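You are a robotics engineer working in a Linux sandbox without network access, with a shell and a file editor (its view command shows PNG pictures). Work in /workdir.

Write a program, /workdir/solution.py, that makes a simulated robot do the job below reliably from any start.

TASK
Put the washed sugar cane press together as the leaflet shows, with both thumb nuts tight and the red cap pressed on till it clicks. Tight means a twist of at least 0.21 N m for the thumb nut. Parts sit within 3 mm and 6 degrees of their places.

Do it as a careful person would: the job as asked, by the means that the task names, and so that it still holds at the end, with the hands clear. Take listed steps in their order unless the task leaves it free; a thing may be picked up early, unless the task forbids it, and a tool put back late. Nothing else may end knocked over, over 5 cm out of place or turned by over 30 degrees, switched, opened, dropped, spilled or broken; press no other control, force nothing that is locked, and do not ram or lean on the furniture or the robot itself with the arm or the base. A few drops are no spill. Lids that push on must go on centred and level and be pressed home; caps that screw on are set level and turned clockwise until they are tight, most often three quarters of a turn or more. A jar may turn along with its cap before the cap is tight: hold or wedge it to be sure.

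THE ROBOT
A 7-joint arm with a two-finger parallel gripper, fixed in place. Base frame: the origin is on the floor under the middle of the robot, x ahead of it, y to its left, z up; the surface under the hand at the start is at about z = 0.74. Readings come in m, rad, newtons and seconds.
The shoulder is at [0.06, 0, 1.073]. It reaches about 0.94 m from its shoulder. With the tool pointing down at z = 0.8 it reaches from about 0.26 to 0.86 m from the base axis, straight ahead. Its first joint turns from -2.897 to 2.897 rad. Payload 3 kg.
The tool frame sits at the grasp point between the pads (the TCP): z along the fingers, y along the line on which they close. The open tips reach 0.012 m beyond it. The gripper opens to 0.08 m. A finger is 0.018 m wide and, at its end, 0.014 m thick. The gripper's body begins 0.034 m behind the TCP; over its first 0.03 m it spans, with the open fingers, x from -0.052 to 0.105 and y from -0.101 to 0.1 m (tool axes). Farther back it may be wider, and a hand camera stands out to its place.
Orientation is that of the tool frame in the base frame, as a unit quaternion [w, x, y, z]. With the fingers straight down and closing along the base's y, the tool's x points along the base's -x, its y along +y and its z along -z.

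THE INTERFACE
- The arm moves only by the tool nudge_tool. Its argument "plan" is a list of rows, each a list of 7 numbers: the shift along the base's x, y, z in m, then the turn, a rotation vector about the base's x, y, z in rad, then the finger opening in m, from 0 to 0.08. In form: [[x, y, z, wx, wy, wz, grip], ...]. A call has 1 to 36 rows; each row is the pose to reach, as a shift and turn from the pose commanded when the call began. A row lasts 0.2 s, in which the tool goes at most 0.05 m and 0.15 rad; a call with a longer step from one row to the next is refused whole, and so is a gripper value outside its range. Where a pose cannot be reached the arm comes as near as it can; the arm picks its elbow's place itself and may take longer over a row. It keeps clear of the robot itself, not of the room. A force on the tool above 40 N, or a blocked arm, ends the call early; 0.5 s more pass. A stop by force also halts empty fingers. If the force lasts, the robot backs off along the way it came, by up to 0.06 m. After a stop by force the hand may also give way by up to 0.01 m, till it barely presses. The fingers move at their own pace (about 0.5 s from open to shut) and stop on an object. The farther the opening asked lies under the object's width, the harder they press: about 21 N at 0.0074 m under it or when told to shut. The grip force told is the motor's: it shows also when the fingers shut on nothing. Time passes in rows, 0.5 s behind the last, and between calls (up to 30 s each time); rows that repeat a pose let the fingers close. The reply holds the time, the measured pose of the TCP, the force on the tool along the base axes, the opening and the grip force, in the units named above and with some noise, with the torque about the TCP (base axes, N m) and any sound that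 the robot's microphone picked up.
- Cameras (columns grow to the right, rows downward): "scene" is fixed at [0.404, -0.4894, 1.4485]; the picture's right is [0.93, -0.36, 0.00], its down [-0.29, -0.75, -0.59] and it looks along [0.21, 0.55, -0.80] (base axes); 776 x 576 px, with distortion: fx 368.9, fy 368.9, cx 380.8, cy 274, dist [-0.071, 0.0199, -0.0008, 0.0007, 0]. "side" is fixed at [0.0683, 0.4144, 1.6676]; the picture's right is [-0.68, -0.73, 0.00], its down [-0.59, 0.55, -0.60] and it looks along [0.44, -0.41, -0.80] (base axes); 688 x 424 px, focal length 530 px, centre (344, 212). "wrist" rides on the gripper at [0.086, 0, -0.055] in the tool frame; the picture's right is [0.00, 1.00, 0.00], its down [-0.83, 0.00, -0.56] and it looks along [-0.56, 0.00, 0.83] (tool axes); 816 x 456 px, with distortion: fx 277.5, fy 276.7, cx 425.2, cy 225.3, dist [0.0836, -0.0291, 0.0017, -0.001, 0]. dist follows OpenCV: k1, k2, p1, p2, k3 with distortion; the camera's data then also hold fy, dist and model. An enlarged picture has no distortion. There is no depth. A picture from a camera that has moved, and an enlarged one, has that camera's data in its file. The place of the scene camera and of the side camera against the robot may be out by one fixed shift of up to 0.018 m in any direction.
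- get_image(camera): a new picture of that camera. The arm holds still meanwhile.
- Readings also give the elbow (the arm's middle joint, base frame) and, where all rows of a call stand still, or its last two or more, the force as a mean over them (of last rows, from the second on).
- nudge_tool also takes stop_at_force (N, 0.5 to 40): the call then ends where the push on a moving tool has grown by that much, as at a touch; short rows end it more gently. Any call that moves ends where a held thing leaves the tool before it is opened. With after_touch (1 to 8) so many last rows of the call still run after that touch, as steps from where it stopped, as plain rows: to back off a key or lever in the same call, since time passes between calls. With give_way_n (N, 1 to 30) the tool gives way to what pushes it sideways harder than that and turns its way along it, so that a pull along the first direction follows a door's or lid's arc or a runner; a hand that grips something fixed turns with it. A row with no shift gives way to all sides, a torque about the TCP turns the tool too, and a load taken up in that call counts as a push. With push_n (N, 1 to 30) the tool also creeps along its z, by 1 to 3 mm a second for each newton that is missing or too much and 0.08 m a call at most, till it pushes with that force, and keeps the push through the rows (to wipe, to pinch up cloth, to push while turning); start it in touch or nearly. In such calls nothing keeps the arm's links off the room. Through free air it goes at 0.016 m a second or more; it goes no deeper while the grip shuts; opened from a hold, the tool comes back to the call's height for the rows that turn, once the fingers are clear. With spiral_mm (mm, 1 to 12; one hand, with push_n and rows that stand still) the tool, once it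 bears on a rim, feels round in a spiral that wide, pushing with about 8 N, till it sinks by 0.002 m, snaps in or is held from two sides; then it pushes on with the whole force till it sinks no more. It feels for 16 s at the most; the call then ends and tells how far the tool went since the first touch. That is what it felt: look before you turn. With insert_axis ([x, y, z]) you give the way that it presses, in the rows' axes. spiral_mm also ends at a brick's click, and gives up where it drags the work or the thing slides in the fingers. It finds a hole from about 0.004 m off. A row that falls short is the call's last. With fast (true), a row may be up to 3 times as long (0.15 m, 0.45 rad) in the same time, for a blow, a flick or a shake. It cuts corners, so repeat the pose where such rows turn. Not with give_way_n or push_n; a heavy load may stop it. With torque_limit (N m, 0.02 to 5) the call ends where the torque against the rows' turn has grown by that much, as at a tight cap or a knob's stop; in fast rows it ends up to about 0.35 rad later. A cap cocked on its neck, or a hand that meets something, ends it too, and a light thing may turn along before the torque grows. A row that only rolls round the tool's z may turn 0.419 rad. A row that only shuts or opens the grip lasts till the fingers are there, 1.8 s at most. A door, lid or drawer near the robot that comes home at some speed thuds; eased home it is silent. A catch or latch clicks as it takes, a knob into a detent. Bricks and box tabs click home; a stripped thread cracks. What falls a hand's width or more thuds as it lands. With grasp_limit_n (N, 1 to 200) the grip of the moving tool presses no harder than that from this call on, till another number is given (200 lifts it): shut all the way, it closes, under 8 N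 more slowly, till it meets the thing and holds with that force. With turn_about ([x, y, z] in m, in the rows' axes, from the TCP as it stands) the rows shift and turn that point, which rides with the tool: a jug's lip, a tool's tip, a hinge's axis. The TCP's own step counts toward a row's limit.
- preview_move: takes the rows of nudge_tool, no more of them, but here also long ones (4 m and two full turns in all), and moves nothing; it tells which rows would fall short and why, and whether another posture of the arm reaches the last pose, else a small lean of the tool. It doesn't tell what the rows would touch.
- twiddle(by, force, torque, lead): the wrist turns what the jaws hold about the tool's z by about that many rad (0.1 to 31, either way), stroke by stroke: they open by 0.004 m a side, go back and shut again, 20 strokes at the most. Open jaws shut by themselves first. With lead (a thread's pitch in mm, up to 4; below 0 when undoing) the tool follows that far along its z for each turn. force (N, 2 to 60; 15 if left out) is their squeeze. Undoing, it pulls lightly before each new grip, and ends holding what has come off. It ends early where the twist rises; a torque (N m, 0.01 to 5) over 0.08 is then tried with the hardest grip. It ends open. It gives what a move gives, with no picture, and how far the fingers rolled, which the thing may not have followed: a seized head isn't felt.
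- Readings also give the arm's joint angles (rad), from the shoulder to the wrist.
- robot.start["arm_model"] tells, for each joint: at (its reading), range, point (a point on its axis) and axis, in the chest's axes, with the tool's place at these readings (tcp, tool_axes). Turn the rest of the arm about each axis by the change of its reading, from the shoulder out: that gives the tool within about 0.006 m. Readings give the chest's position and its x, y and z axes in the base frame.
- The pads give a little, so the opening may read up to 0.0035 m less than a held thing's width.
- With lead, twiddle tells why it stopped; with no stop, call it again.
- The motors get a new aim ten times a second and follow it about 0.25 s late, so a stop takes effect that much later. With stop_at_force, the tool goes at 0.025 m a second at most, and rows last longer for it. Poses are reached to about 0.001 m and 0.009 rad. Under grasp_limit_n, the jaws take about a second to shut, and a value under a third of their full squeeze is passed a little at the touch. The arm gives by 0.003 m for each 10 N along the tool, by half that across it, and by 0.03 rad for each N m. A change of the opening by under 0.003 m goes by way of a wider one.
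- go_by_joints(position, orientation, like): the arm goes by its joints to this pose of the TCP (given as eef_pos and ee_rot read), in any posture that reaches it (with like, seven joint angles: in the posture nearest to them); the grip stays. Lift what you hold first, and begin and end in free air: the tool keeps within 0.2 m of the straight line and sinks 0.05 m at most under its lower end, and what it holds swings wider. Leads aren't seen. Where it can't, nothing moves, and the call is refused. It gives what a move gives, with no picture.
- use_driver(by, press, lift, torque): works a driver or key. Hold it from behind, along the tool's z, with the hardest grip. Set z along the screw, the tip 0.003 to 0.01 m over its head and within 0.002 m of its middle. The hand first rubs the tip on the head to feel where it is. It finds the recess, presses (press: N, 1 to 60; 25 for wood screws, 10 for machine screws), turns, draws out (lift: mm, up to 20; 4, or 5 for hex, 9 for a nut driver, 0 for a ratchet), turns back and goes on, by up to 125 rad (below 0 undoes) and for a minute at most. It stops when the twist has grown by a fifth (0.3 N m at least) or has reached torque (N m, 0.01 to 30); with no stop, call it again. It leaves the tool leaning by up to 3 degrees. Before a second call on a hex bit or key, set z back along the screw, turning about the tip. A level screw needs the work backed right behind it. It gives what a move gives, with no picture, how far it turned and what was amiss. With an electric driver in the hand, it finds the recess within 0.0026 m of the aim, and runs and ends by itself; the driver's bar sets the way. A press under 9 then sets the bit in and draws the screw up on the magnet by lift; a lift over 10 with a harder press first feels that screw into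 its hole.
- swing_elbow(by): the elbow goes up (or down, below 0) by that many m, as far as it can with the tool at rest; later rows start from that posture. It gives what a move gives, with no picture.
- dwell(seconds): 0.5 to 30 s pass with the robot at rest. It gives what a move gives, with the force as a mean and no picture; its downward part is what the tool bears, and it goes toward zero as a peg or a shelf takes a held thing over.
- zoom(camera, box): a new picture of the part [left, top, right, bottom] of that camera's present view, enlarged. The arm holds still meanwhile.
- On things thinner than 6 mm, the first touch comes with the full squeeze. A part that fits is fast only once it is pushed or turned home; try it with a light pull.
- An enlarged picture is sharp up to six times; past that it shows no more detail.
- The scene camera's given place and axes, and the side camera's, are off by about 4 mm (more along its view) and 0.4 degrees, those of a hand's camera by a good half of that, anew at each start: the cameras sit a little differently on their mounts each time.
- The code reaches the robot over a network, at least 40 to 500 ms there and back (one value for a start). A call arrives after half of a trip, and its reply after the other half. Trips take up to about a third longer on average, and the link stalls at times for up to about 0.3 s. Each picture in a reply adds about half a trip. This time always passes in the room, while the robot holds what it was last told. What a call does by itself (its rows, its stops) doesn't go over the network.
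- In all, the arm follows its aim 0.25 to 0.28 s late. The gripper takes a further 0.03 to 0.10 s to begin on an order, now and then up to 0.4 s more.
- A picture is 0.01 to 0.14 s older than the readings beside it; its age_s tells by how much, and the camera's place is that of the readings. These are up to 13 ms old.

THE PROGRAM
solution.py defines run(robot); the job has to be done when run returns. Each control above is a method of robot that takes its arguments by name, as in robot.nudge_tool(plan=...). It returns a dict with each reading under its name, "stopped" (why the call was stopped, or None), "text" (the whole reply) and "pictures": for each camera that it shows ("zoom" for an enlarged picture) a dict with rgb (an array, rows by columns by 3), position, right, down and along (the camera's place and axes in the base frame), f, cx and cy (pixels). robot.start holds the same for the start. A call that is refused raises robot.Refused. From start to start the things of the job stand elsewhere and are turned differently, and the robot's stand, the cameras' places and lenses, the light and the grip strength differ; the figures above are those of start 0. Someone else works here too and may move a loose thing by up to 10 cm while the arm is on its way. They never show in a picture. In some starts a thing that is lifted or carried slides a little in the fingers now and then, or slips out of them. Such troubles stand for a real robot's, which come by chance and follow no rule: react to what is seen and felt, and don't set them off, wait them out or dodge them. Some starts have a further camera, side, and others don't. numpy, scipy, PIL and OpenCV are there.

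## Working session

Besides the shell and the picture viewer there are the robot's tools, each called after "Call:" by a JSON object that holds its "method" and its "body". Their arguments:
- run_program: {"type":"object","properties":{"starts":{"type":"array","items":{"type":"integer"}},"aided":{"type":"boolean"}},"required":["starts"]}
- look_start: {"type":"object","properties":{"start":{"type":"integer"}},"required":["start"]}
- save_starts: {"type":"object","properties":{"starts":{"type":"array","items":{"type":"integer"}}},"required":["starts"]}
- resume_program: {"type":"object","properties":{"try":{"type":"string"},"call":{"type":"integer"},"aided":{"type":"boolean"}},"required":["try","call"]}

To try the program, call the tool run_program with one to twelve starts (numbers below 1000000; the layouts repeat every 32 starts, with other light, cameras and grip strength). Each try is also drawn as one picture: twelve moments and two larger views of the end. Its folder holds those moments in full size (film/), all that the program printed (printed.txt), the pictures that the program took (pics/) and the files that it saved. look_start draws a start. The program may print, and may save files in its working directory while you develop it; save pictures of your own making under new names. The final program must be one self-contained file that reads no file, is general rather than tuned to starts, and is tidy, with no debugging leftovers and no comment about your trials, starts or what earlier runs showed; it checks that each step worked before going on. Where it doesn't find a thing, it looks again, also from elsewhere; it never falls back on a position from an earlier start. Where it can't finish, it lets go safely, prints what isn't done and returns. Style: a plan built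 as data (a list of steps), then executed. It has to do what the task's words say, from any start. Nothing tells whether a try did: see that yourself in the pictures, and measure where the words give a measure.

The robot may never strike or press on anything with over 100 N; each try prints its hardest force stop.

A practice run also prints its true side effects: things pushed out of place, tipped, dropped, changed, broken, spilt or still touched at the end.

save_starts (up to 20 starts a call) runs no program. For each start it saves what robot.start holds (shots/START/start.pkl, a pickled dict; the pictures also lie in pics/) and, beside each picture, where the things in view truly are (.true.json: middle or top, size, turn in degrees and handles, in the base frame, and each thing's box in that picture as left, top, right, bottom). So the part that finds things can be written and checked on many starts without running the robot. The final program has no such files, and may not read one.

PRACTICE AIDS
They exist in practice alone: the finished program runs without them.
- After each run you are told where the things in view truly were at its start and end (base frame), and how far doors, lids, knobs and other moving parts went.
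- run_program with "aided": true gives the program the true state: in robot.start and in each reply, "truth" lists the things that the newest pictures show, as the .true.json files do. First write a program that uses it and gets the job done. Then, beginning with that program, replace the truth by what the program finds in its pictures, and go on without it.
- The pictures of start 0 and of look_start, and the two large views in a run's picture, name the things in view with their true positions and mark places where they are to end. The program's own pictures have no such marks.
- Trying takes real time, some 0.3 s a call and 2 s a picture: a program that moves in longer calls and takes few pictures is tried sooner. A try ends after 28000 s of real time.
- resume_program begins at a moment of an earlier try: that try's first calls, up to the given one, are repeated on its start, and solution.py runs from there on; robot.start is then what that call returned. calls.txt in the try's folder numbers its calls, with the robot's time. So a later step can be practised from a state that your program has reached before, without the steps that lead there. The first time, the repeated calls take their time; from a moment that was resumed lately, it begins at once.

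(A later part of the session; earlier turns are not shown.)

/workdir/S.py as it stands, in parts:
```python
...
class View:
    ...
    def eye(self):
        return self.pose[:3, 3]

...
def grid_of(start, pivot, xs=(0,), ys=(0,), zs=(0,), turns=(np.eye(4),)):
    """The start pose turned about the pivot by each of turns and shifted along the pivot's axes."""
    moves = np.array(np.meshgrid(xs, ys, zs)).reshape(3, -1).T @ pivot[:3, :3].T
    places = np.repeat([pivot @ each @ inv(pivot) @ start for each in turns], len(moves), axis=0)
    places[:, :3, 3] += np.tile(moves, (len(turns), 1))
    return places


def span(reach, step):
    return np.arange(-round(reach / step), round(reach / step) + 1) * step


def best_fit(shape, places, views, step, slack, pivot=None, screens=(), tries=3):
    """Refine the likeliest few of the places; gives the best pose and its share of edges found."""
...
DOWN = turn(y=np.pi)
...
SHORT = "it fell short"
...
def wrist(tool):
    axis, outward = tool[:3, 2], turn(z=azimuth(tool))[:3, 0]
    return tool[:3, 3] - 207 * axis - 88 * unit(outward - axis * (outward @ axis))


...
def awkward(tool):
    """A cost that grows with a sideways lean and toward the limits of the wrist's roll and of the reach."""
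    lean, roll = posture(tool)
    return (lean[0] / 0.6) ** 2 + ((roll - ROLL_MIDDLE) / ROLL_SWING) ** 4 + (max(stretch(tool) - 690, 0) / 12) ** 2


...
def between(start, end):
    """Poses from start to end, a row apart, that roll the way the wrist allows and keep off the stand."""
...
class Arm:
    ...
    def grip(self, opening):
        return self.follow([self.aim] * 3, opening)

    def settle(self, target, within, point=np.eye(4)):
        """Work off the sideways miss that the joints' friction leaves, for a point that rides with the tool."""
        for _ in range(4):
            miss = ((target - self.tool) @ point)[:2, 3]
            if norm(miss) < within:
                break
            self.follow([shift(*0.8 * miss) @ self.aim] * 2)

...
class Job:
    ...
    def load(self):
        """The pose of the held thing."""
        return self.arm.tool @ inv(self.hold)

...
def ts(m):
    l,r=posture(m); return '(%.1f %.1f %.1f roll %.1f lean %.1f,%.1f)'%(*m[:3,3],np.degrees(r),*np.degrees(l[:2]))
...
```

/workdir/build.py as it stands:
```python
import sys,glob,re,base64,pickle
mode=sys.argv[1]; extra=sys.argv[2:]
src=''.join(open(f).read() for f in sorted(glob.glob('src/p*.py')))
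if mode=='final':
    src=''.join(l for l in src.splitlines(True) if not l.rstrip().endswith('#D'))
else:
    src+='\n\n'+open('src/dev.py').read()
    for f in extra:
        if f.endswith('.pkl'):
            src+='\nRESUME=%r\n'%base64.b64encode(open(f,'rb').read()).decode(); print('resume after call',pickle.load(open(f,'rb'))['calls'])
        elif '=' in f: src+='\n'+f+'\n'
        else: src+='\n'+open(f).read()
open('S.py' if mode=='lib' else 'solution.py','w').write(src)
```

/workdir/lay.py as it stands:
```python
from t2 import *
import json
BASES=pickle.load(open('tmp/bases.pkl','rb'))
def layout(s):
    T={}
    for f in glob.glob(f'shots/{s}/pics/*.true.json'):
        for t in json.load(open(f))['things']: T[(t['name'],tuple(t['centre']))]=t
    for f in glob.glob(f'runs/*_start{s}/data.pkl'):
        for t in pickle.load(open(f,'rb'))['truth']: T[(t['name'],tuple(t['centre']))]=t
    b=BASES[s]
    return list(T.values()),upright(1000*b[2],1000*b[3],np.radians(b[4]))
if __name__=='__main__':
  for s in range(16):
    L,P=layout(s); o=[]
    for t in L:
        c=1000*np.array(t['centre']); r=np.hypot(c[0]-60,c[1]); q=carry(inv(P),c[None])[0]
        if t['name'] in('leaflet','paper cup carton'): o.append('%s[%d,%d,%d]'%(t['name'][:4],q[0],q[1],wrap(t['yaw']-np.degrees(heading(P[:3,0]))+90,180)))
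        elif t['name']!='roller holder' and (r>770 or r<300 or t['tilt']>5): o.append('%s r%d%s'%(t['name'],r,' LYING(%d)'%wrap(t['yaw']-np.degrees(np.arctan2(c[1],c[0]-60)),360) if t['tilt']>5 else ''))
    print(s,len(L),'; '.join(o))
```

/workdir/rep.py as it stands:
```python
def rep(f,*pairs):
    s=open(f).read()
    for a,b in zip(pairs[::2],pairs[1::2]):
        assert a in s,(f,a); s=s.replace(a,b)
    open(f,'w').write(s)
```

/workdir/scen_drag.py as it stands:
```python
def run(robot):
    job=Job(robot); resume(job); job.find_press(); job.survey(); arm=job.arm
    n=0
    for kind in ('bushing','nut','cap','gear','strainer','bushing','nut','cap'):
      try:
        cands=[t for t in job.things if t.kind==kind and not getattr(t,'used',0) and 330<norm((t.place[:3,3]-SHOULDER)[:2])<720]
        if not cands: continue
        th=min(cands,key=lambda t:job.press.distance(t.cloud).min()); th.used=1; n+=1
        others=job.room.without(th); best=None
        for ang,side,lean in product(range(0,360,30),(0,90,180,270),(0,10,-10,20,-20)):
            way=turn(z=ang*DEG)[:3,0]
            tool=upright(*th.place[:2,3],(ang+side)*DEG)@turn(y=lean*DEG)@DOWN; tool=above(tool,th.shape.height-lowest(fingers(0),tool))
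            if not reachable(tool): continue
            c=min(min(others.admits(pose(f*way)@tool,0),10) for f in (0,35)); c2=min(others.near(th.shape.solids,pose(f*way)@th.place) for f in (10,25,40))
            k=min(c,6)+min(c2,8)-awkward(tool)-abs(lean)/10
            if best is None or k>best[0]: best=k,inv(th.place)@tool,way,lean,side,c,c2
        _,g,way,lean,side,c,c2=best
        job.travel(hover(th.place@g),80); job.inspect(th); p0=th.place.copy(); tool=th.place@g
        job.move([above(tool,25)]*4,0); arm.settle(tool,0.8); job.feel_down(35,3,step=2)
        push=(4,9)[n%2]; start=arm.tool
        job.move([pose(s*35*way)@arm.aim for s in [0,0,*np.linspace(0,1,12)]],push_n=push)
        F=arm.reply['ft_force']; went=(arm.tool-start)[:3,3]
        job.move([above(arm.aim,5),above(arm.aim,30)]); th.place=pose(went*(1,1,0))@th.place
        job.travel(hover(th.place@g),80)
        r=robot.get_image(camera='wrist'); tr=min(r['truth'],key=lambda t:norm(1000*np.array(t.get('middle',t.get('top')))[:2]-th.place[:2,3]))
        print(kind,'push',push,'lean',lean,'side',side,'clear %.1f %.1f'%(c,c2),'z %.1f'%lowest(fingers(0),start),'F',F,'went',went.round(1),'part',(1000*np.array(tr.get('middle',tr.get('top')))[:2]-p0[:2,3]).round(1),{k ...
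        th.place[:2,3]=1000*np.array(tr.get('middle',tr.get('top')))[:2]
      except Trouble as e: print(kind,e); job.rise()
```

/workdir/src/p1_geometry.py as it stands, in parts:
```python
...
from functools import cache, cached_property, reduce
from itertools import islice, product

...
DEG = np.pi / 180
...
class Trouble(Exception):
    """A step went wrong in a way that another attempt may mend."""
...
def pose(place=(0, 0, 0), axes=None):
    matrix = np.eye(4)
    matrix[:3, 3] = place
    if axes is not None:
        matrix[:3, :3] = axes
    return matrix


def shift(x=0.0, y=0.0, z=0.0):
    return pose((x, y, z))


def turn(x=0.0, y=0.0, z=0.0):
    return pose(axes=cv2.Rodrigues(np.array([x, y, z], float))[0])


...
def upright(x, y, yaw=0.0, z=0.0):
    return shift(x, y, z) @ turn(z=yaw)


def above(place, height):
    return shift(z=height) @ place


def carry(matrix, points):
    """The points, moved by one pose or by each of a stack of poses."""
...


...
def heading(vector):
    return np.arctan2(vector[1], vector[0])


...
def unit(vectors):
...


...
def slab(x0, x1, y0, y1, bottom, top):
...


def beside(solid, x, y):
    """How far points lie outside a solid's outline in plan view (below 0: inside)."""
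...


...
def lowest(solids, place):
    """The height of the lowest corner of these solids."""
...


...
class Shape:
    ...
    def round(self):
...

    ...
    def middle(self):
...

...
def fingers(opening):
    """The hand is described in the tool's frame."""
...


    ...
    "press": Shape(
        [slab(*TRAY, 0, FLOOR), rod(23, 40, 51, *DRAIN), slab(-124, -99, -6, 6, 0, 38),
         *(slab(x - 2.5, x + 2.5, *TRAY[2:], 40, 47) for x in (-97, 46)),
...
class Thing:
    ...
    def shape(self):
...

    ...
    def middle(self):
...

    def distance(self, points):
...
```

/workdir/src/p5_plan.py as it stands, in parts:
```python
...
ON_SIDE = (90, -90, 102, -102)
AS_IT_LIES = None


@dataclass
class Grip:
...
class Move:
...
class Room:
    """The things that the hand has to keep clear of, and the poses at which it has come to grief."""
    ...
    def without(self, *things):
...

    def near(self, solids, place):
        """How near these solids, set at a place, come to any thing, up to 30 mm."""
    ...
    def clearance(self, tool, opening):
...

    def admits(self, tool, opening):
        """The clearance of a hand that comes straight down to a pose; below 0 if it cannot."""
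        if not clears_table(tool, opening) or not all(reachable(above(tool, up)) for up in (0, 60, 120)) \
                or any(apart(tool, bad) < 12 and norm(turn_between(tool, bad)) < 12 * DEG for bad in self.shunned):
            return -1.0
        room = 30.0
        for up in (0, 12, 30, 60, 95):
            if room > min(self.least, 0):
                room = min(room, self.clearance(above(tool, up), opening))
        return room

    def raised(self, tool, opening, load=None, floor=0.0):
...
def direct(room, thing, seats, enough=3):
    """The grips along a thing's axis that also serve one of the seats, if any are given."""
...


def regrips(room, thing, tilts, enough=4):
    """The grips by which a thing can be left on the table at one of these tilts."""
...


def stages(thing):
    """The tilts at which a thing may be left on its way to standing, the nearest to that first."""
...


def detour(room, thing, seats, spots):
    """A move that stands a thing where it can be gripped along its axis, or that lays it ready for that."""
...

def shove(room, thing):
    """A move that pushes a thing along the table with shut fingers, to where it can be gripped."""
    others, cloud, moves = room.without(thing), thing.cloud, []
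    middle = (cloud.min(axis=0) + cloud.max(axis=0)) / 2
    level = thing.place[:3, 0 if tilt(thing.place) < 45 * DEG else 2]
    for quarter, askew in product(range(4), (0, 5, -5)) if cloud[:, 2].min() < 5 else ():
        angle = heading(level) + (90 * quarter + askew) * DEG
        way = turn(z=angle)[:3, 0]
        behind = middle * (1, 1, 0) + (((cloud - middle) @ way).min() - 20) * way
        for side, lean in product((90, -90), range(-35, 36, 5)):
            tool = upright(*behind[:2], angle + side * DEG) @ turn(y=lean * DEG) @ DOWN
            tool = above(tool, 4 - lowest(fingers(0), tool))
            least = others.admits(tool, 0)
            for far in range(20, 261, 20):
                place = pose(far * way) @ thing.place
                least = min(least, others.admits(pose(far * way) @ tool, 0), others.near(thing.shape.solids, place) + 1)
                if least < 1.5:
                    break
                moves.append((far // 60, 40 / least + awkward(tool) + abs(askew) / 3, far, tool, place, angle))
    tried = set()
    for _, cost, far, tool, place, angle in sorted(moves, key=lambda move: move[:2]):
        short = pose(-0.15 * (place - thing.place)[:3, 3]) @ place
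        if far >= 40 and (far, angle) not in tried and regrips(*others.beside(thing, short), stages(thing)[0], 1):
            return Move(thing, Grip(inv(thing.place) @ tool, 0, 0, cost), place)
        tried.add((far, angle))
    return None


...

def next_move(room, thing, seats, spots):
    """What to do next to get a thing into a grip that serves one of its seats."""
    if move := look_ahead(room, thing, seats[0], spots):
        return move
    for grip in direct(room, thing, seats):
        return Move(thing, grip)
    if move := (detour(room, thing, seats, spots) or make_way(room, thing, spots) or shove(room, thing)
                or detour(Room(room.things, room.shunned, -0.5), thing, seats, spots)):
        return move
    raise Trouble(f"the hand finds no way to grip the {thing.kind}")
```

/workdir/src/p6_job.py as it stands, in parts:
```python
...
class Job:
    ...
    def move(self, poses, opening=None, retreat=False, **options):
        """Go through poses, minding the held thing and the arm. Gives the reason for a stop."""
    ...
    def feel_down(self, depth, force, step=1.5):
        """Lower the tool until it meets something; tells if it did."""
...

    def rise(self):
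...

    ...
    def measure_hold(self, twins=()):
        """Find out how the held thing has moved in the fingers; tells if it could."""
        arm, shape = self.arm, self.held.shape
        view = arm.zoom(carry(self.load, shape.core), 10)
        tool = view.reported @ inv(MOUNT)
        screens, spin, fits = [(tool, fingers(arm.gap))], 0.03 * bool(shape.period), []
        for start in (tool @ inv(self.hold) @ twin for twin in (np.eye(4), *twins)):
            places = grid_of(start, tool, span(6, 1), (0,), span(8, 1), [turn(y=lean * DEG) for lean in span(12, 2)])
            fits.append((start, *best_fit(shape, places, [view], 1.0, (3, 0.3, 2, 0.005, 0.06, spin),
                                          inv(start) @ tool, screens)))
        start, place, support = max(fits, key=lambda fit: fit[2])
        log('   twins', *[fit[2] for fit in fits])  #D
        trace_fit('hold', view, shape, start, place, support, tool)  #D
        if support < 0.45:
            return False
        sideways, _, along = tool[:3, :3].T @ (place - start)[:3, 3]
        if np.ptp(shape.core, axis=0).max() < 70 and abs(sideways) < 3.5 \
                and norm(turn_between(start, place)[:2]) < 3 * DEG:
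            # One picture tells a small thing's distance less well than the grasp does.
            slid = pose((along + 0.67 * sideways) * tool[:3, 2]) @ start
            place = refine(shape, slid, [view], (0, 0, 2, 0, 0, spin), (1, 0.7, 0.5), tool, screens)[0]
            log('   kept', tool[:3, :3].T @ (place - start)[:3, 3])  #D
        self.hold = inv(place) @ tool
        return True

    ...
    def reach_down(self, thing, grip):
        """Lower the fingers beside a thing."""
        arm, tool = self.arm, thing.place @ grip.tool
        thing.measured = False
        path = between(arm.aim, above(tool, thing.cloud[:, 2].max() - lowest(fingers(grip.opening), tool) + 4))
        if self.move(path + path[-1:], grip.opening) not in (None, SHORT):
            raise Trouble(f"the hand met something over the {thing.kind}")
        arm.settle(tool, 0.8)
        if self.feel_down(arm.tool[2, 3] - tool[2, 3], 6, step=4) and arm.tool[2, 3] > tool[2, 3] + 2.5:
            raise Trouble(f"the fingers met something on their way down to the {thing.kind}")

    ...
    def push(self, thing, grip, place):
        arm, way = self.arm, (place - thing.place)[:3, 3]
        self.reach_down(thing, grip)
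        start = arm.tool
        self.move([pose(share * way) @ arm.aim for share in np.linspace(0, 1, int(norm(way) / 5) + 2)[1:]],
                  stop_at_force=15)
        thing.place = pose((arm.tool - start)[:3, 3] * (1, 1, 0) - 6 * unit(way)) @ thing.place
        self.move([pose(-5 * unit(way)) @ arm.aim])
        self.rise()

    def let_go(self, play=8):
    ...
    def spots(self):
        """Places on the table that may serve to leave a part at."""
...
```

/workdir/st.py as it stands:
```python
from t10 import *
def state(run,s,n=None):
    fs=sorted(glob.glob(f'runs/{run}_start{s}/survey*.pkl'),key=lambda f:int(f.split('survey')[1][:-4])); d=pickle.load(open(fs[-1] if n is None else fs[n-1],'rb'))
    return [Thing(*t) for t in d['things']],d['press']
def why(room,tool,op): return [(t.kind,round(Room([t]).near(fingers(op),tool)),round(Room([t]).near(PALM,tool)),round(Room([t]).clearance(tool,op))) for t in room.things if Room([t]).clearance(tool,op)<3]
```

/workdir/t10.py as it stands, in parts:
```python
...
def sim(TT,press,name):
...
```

```bash
cd /workdir && python3 - <<'E'
import pickle,json,glob
d=json.load(open(glob.glob('/workdir/shots/1/**/*wrist.true.json',recursive=True)[0])); print(str(d)[:600])
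E
grep -n "def truth_of" -A8 t*.py | head -14; grep -n "def true_things" -A14 t8.py
```

```text
{'time_s': 0.0, 'things': [{'name': 'juice strainer', 'centre': [0.666, -0.039, 0.751], 'size': [0.042, 0.04, 0.022], 'yaw': -176.0, 'tilt': 0, 'foot_top_z': [0.74, 0.762], 'box': [412, 203, 435, 227]}, {'name': 'bronze bushing', 'centre': [0.803, 0.311, 0.751], 'size': [0.028, 0.027, 0.022], 'yaw': 78.0, 'tilt': 0, 'foot_top_z': [0.74, 0.762], 'box': [586, 263, 605, 280]}, {'name': 'bronze bushing', 'centre': [0.503, 0.21, 0.751], 'size': [0.028, 0.027, 0.022], 'yaw': -119.0, 'tilt': 0, 'foot_top_z': [0.74, 0.762], 'box': [583, 108, 609, 131]}, {'name': 'bronze bushing', 'centre': [0.355, 0.3
6:def true_things(L):
7-    out=[]
8-    for t in L:
9-        k,T=true_pose(t)
10-        if k=='leaflet': T=T@turn(z=np.pi/2)@shift(-96.5)@SHAPES[k].rests[0]
11-        elif k in('holder','carton'): T=T@turn(z=np.pi/2)
12-        elif t['tilt']>20: T=T@turn(z=-np.pi/2)@shift(-SHAPES[k].height/2,0,22.3)@turn(y=np.pi/2)
13-        out.append(Thing(k,T))
14-    return out
15-def mid(t): c=t.cloud; return (c.max(0)+c.min(0))/2
16-if __name__=='__main__':
17-  for s in map(int,sys.argv[1:]):
18-    d=load(glob.glob(f'runs/*_start{s}/data.pkl')[0]); t=time.time(); OFFERS.clear()
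19-    F=Chart(d['press'],BENCH,d['views']).search(ALL,[Thing('press',d['press'],True)]); t=time.time()-t
20-    pickle.dump([(f.kind,f.place) for f in F],open(f'tmp/found{s}.pkl','wb'))
```

```bash
cd /workdir && sed -i "s/t.get('middle',t.get('top'))/t['centre']/g; s/tr.get('middle',tr.get('top'))/tr['centre']/g; s/('name','tilt','middle')/('tilt',)/" scen_drag.py && python3 build.py dev scen_drag.py
```

```text
(no output)
```

Call:
{"method": "run_program", "body": {"starts": [27,24], "aided": true}}

```text
start 27: the program ran to its end; ended at 216 s after 100 calls; force stops 2, the hardest at 40 N; side effects: none; picture: runs/020_start27/film.png
truly, at the start (base frame, m): juice strainer middle [0.662, 0.069, 0.751], turned -41.0 degrees; bronze bushing middle [0.352, 0.345, 0.751], turned -24.0 degrees; bronze bushing middle [0.715, 0.358, 0.751], turned 65.0 degrees; bronze bushing middle [0.597, 0.158, 0.751], turned -60.0 degrees; short roller middle [0.092, 0.675, 0.762], turned -38.0 degrees; short roller middle [0.257, 0.492, 0.793], turned -32.0 degrees; long roller middle [0.261, 0.854, 0.762], turned -38.0 degrees; top plate middle [0.225, 0.344, 0.746], turned 150.0 degrees; gear middle [0.473, 0.17, 0.747], turned 62.0 degrees; gear middle [0.783, 0.296, 0.747], turned -145.0 degrees; gear middle [0.554, 0.374, 0.747], turned 28.0 degrees; crank middle [0.105, 0.551, 0.771], turned -129.0 degrees; thumb nut middle [0.398, 0.283, 0.746], turned 116.0 degrees; thumb nut middle [0.518, 0.047, 0.746], turned -21.0 degrees; crank cap middle [0.519, 0.298, 0.748], turned -41.0 degrees
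truly, at the end (base frame, m): juice strainer middle [0.471, 0.042, 0.751], turned -42.0 degrees; bronze bushing middle [0.369, 0.317, 0.751], turned -23.0 degrees; bronze bushing middle [0.715, 0.358, 0.751], turned 65.0 degrees; bronze bushing middle [0.604, 0.172, 0.752], turned -39.0 degrees; short roller middle [0.092, 0.675, 0.762], turned -38.0 degrees; short roller middle [0.257, 0.492, 0.793], turned -32.0 degrees; long roller middle [0.261, 0.854, 0.762], turned -38.0 degrees; top plate middle [0.225, 0.344, 0.746], turned 150.0 degrees; gear middle [0.473, 0.17, 0.747], turned 62.0 degrees; gear middle [0.783, 0.296, 0.747], turned -145.0 degrees; gear middle [0.57, 0.347, 0.747], turned 28.0 degrees; crank middle [0.105, 0.551, 0.771], turned -129.0 degrees; thumb nut middle [0.399, 0.253, 0.746], turned 117.0 degrees; thumb nut middle [0.519, 0.048, 0.746], turned -20.0 degrees; crank cap middle [0.521, 0.299, 0.748], turned -41.0 degrees
bushing push 9 lean -10 side 90 clear 4.4 6.8 z 22.5 F [-2.6, 2.8, 9.1] went [ 17.3 -27.4  -0.3] part [ 16.9 -28.9] {'tilt': 0}
nut push 4 lean 0 side 180 clear 10.0 24.2 z 12.1 F [-0.4, 1.8, 5.7] went [  0.  -34.4   0.1] part [  1.  -30.8] {'tilt': 0}
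cap push 9 lean 0 side 90 clear 10.0 30.0 z 16.2 F [0.1, -0.4, -0.3] went [ 2.7  0.  -0.1] part [ 1.7 -0. ] {'tilt': 0}
gear push 4 lean 0 side 180 clear 10.0 11.1 z 14.0 F [-1.4, 2.0, 4.6] went [ 17.  -28.9   0. ] part [ 15.9 -27.9] {'tilt': 0}
strainer push 9 lean 0 side 0 clear 10.0 30.0 z 14.7 F [-0.7, -1.8, 9.7] went [18.7 29.2 -3.4] part [16.9 29.3] {'tilt': 1}
bushing push 4 lean 0 side 0 clear 10.0 30.0 z 33.6 F [0.6, 0.4, -0.7] went [16.4 29.8 -4.7] part [16.9 29.3] {'tilt': 3}
nut push 9 lean 0 side 0 clear 10.0 30.0 z 12.1 F [-0.8, -0.6, 0.7] went [ 1.6  2.8 -0.1] part [1.  0.4] {'tilt': 0}

start 24: the program ran to its end; ended at 199 s after 86 calls; force stops 2, the hardest at 40 N; side effects: none; picture: runs/020_start24/film.png
truly, at the start (base frame, m): juice strainer middle [0.606, 0.037, 0.751], turned -42.0 degrees; bronze bushing middle [0.391, 0.316, 0.751], turned 126.0 degrees; bronze bushing middle [0.471, 0.127, 0.751], turned 75.0 degrees; bronze bushing middle [0.691, 0.042, 0.751], turned 167.0 degrees; short roller middle [0.193, 0.627, 0.793], turned 151.0 degrees; short roller middle [0.387, 0.805, 0.793], turned 88.0 degrees; long roller middle [0.585, 0.547, 0.802], turned -179.0 degrees; top plate middle [0.261, 0.468, 0.746], turned -66.0 degrees; gear middle [0.707, 0.223, 0.747], turned 168.0 degrees; gear middle [0.805, -0.04, 0.747], turned -154.0 degrees; gear middle [0.645, 0.111, 0.747], turned 92.0 degrees; crank middle [0.469, 0.238, 0.771], turned -69.0 degrees; thumb nut middle [0.783, 0.163, 0.746], turned 146.0 degrees; thumb nut middle [0.618, 0.266, 0.746], turned -98.0 degrees; crank cap middle [0.761, 0.038, 0.748], turned 39.0 degrees
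truly, at the end (base frame, m): juice strainer middle [0.437, 0.146, 0.759], turned -6.0 degrees; bronze bushing middle [0.413, 0.316, 0.751], turned 127.0 degrees; bronze bushing middle [0.461, 0.139, 0.752], turned 70.0 degrees; bronze bushing middle [0.691, 0.042, 0.751], turned 167.0 degrees; short roller middle [0.193, 0.627, 0.793], turned 151.0 degrees; short roller middle [0.387, 0.805, 0.793], turned 88.0 degrees; long roller middle [0.585, 0.547, 0.802], turned -179.0 degrees; top plate middle [0.261, 0.468, 0.746], turned -66.0 degrees; gear middle [0.72, 0.243, 0.747], turned 168.0 degrees; gear middle [0.805, -0.04, 0.747], turned -154.0 degrees; gear middle [0.645, 0.111, 0.747], turned 92.0 degrees; crank middle [0.469, 0.238, 0.771], turned -69.0 degrees; thumb nut middle [0.783, 0.163, 0.746], turned 146.0 degrees; thumb nut middle [0.646, 0.25, 0.746], turned -98.0 degrees; crank cap middle [0.772, 0.054, 0.748], turned 40.0 degrees
bushing push 9 lean 0 side 90 clear 10.0 11.5 z 22.3 F [-0.5, -1.1, 3.2] went [23.8 -0.4 -0.1] part [21.8  0.6] {'tilt': 0}
nut push 4 lean -20 side 180 clear 3.9 14.7 z 12.1 F [-0.6, 0.0, 5.8] went [ 29.5 -16.5  -0.1] part [ 28.2 -16.3] {'tilt': 0}
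cap push 9 lean 0 side 0 clear 10.0 30.0 z 16.2 F [-0.1, -0.1, 1.4] went [11.2 17.4  0. ] part [10.7 16.1] {'tilt': 0}
gear push 4 lean 0 side 0 clear 10.0 26.3 z 14.1 F [-1.7, -2.6, 4.0] went [17.4 30.4 -0.1] part [13.3 21. ] {'tilt': 0}
strainer push 9 lean 0 side 270 clear 10.0 30.0 z 14.7 F [0.0, -1.0, 8.2] went [-27.5  16.2  -3.3] part [-26.   17.7] {'tilt': 0}
bushing push 4 lean 0 side 270 clear 10.0 30.0 z 44.3 F [-0.2, 0.0, -0.3] went [-30.2  17.7  -0.6] part [-34.2  19.6] {'tilt': 60}
```

```bash
cd /workdir && export OMP_NUM_THREADS=1 OPENBLAS_NUM_THREADS=1 && python3 - <<'E'
from rep import rep
s=open('src/p5_plan.py').read()
a=s.index('def shove(room, thing):'); b=s.index('def next_move(')
s=s[:a]+'''def grippable(room, thing):
    return bool(direct(room, thing, [], 1) or regrips(room, thing, [*chain(*stages(thing))], 1))


def pushes(thing):
    """Where shut fingers can push a thing from behind: the tool's pose, the way and a cost."""
    cloud = thing.cloud
    along = heading(thing.place[:3, 0 if abs(thing.place[2, 2]) > 0.7 else 2])
    for quarter, askew in product(range(4), (0, 5, -5)) if cloud[:, 2].min() < 5 else ():
        angle = along + (90 * quarter + askew) * DEG
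        way = turn(z=angle)[:3, 0]
        behind = thing.middle + (((cloud - thing.middle) @ way).min() - 20) * way
        for side, lean in product((90, -90), range(-35, 36, 5)):
            tool = upright(*behind[:2], angle + side * DEG) @ turn(y=lean * DEG) @ DOWN
            yield above(tool, 4 - lowest(fingers(0), tool)), way, abs(askew) / 3


def drags(thing):
    """The same for fingers that bear on a flat thing's top and take it along."""
    flat = thing.kind in FLAT_TOPPED and abs(thing.place[2, 2]) > 0.99
    for spin, lean in product(range(0, 360, 15), range(-30, 31, 10)) if flat else ():
        tool = (upright(*thing.middle[:2], spin * DEG, thing.cloud[:, 2].max()) @ turn(y=lean * DEG) @ DOWN
                @ shift(9 * np.sign(-lean), 0, -12))
        for angle in range(0, 360, 30):
            yield tool, turn(z=angle * DEG)[:3, 0], abs(lean) / 10


def shove(room, thing):
    """A move that slides a thing with shut fingers to where it can be gripped."""
    others, moves, tried = room.without(thing), [], set()
    for tool, way, cost in chain(drags(thing), pushes(thing)):
        least = others.admits(tool, 0)
        for far in range(15, 261, 15) if least > 1.5 else ():
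            place = pose(far * way) @ thing.place
            least = min(least, others.near(thing.shape.solids, above(place, 3)) + 1.5)
            if least < 1.5 or (least := min(least, others.admits(pose(far * way) @ tool, 0))) < 1.5:
                break
            if far > 25:
                moves.append((far // 60, cost + 40 / least + awkward(tool) - far / 15, tool, place))
            if far > 1.5 * thing.shape.size + 50:
                break
    for _, cost, tool, place in sorted(moves, key=lambda move: move[:2]):
        short = pose(-0.15 * (place - thing.place)[:3, 3]) @ place
        if place.tobytes() not in tried and grippable(*others.beside(thing, short)):
            return Move(thing, Grip(inv(thing.place) @ tool, 0, 0, cost), place)
        tried.add(place.tobytes())
    return None


def make_way(room, thing, spots):
    """A move that takes a loose part out of the way of the hand."""
    neighbours = [other for other in room.without(thing).loose if other.distance(thing.cloud).min() < 110]
    if neighbours and grippable(room.without(*neighbours), thing):
        neighbours.sort(key=lambda other: (not grippable(room.without(other), thing), other.distance(thing.cloud).min()))
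        for other in neighbours:
            if move := detour(room, other, [], spots[thing.distance(spots) > 115 + 2 * other.shape.size]):
                return move
    return None


def look_ahead(room, thing, seat, spots):
    """A move that takes a loose part from where this thing, once in its seat, would shut it in."""
    seated, fixed = Thing(thing.kind, seat), [other for other in room.things if other.fixed]

    def aside(points):
        return seated.distance(points * (1, 1, 0) + (0, 0, seat[2, 3] + 4))

    for other in room.without(thing).loose if seated.cloud[:, 2].max() > 125 else ():
        if aside(other.cloud).min() < 110 and not grippable(Room([*fixed, seated], least=5), other):
            if move := detour(room, other, [], spots[aside(spots) > 150]):
                return move
    return None


'''+s[b:]
open('src/p5_plan.py','w').write(s)
rep('src/p5_plan.py',
'''AS_IT_LIES = None
''','''AS_IT_LIES = None
FLAT_TOPPED = ("bushing", "nut", "gear", "cap")
''',
'''        room = 30.0
        for up in (0, 12, 30, 60, 95):
            if room > min(self.least, 0):
                room = min(room, self.clearance(above(tool, up), opening))
        return room
''','''        room = 30.0
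        while room > min(self.least, 0) and tool[2, 3] < 215:
            here = self.clearance(tool, opening)
            room, tool = min(room, here), above(tool, max(here, 6))
        return room
''')
rep('src/p1_geometry.py','import islice, product','import chain, islice, product',
'slab(-124, -99, -6, 6, 0, 38),','slab(-124.5, -99, -5.5, 5.5, 0, 32),')
rep('src/p6_job.py',
'''        path = between(arm.aim, above(tool, thing.cloud[:, 2].max() - lowest(fingers(grip.opening), tool) + 4))
        if self.move(path + path[-1:], grip.opening) not in (None, SHORT):
            raise Trouble(f"the hand met something over the {thing.kind}")
        arm.settle(tool, 0.8)
        if self.feel_down(arm.tool[2, 3] - tool[2, 3], 6, step=4) and arm.tool[2, 3] > tool[2, 3] + 2.5:
''','''        over = above(tool, thing.cloud[:, 2].max() - lowest(fingers(grip.opening), tool) + 4)
        self.move(between(arm.aim, above(tool, arm.aim[2, 3] - tool[2, 3])), grip.opening)
        if self.move([over, over], stop_at_force=8) not in (None, SHORT):
            raise Trouble(f"the hand met something over the {thing.kind}")
        arm.settle(tool, 0.8)
        if self.feel_down(arm.tool[2, 3] - tool[2, 3], 6, step=4) and arm.tool[2, 3] > tool[2, 3] + 2.5:
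''',
'''        start = arm.tool
        self.move([pose(share * way) @ arm.aim for share in np.linspace(0, 1, int(norm(way) / 5) + 2)[1:]],
                  stop_at_force=15)
        thing.place = pose((arm.tool - start)[:3, 3] * (1, 1, 0) - 6 * unit(way)) @ thing.place
        self.move([pose(-5 * unit(way)) @ arm.aim])
        self.rise()
''','''        start, on_top = arm.tool, lowest(fingers(0), arm.tool) > thing.middle[2] + 2
        path = [pose(share * way) @ arm.aim for share in np.linspace(0, 1, int(norm(way) / 3) + 2)]
        if on_top:
            self.move(path[:1] * 3 + path, push_n=4.5, insert_axis=[0, 0, -1])
        else:
            self.move(path, stop_at_force=15)
            self.move([pose(-5 * unit(way)) @ arm.aim])
        thing.place = pose((arm.tool - start)[:3, 3] * (1, 1, 0) - unit(way)) @ thing.place
        self.rise()
''',
'''        for start in (tool @ inv(self.hold) @ twin for twin in (np.eye(4), *twins)):
            places = grid_of(start, tool, span(6, 1), (0,), span(8, 1), [turn(y=lean * DEG) for lean in span(12, 2)])
            fits.append((start, *best_fit(shape, places, [view], 1.0, (3, 0.3, 2, 0.005, 0.06, spin),
                                          inv(start) @ tool, screens)))
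        start, place, support = max(fits, key=lambda fit: fit[2])
''','''        for step in (1.0, 2.0):
            for start in (tool @ inv(self.hold) @ twin for twin in (np.eye(4), *twins)):
                places = grid_of(start, tool, span(6 * step, step), (0,), span(9 * step, step),
                                 [turn(y=lean * DEG) for lean in span(12 * step, 2)])
                fits.append((start, *best_fit(shape, places, [view], step, (3, 0.3, 2, 0.005, 0.06, spin),
                                              inv(start) @ tool, screens)))
            start, place, support = max(fits, key=lambda fit: fit[2])
            if support > 0.68:
                break
''')
E
python3 build.py lib; cat > t20.py <<'E'
# whole-job planner on surveyed layouts: python3 t20.py run starts
from st import *
for s in sys.argv[2:]:
    th,press=state(sys.argv[1],s,1); sim([t for t in th if t.kind!='press'],press,s)
E
cat > a.py <<'E'
from st import *
t=Thing('nut',np.eye(4))
for tool,way,c in list(drags(t))[:84:12]: print(ts(tool),round(lowest(fingers(0),tool),2),carry(tool,np.array([[9,0,12],[-9,0,12.]])).round(1).tolist())
E
python3 a.py; (timeout 500 python3 t20.py 019 27 24 16 17 18 19 & timeout 500 python3 t20.py 019 26 20 21 22 23 25; wait)
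```

```text
(-13.8 0.0 17.9 roll 180.0 lean -0.0,30.0) 3.0 [[-15.6, 0.0, 3.0], [0.0, 0.0, 12.0]]
(-12.6 0.0 20.2 roll 180.0 lean -0.0,20.0) 5.84 [[-16.9, 0.0, 5.8], [0.0, 0.0, 12.0]]
(-10.9 0.0 22.3 roll 180.0 lean -0.0,10.0) 8.87 [[-17.7, 0.0, 8.9], [0.0, 0.0, 12.0]]
(-0.0 0.0 24.0 roll 180.0 lean -0.0,0.0) 12.0 [[-9.0, 0.0, 12.0], [9.0, 0.0, 12.0]]
(10.9 0.0 22.3 roll 180.0 lean 0.0,-10.0) 8.87 [[0.0, 0.0, 12.0], [17.7, 0.0, 8.9]]
(12.6 0.0 20.2 roll 180.0 lean 0.0,-20.0) 5.84 [[0.0, 0.0, 12.0], [16.9, 0.0, 5.8]]
(13.8 0.0 17.9 roll 180.0 lean 0.0,-30.0) 3.0 [[0.0, 0.0, 12.0], [15.6, 0.0, 3.0]]
26 t33 plate tight 7.7 off -15 open 5; SHOVE 45 nut r626 tilt0>0 lean19,5>19,5 z20 c11 t11
27 t40 SHOVE 45 bushing r452 tilt0>0 lean1,-9>2,-9 z32 c2 t26; short roller r720 tilt90>0 lean-23,-32>-5,-49 z65 c5 t1; long roller r821 tilt90>90 lean-13,-26>0,29 z32 c5 t2; long roller r681 tilt90>0 lean0,-39>0,-49 z67 c5 t1; gear tight 6.7 off 0 open 18
20 t9 gear tight 8.1 off 0 open 18
21 t11 nut tight 5.0 off 0 open 18; gear r671 tilt0>0 lean-13,27>27,12 z19 c13 t1
22 t20 plate tight 6.6 off 30 open 18
24 t47 short roller r868 tilt0>0 lean-1,-29>0,-29 z99 c3 t10; SHOVE 45 nut r617 tilt0>0 lean19,1>19,2 z20 c12 t11; nut tight 5.1 off 0 open 18
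23 t22 short roller r761 tilt90>90 lean-7,-6>-2,9 z48 c2 t3; short roller r699 tilt90>0 lean9,-38>-6,-49 z65 c5 t2; nut r637 tilt0>0 lean-1,24>0,-24 z17 c8 t3
16 t8 
25 t11 short roller r824 tilt90>90 lean-15,-27>-5,29 z30 c7 t3; short roller r653 tilt90>0 lean7,-39>8,-49 z99 c4 t1
17 t21 
18 t19 bushing r532 tilt0>0 lean9,1>4,-8 z28 c5 t7
19 t6 
```

```bash
cd /workdir && export OMP_NUM_THREADS=1 OPENBLAS_NUM_THREADS=1 && python3 - <<'E'
from rep import rep
rep('src/p5_plan.py','9 * np.sign(-lean)','9 * np.sign(lean)',
'''            if move := detour(room, other, [], spots[aside(spots) > 150]):
''','''            if move := detour(room, other, [], spots[aside(spots) > 150]) or shove(room, other):
''')
E
python3 build.py lib; python3 a.py | tail -2; (timeout 560 python3 t20.py 019 27 24 26 & timeout 560 python3 t20.py 018 77 75 64 68 70 72 65 66 74 76 78 79; wait)
```

```text
(-4.4 0.0 26.4 roll 180.0 lean 0.0,-20.0) 12.0 [[-16.9, 0.0, 18.2], [0.0, 0.0, 12.0]]
(-1.8 0.0 26.9 roll 180.0 lean 0.0,-30.0) 12.0 [[-15.6, 0.0, 21.0], [0.0, 0.0, 12.0]]
27 t38 SHOVE 45 bushing r452 tilt0>0 lean0,0>0,0 z34 c4 t24; short roller r720 tilt90>0 lean-23,-32>-5,-49 z65 c5 t1; long roller r821 tilt90>90 lean-13,-26>0,29 z32 c5 t2; long roller r681 tilt90>0 lean0,-39>0,-49 z67 c5 t1; gear tight 6.7 off 0 open 18
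77 t49 BLOCKER cap r389 tilt0>0 lean0,-4>2,-4 z17 c6 t7
24 t23 BLOCKER nut r617 tilt0>0 lean28,9>27,11 z27 c13 t15
75 t22 BLOCKER plate r635 tilt0>0 lean3,24>-3,24 z19 c-7 t13; short roller r543 tilt90>0 lean-25,38>5,-44 z54 c15 t1
26 t27 BLOCKER nut r626 tilt0>0 lean29,7>28,8 z27 c9 t10; plate tight 7.7 off -15 open 5
64 t31 short roller r804 tilt90>90 lean-20,-21>-8,28 z32 c5 t5; short roller r692 tilt90>0 lean4,-40>-3,-49 z67 c7 t5
68 t7 
70 t6 
72 t41 gear r705 tilt0>0 lean1,4>4,-1 z20 c7 t1; cap r476 tilt0>0 lean6,-13>3,-14 z17 c4 t6
65 t11 bushing tight 5.6 off 0 open 8
66 t21 
74 t10 short roller r581 tilt90>90 lean0,0>0,0 z32 c2 t3; short roller r523 tilt90>0 lean0,-39>0,-49 z99 c4 t1
76 t31 short roller r797 tilt0>0 lean0,-4>2,-4 z99 c1 t5; long roller r758 tilt90>90 lean-3,-9>4,-9 z48 c2 t4; long roller r407 tilt90>0 lean-14,37>11,48 z102 c5 t4
78 t9 
79 t5 short roller r740 tilt90>90 lean0,0>0,0 z32 c2 t1; short roller r549 tilt90>0 lean-26,29>7,-49 z99 c4 t0
```

```bash
cd /workdir && python3 build.py dev && rm -rf runs/019_start*/pics runs/020*/pics
```

```text
(no output)
```

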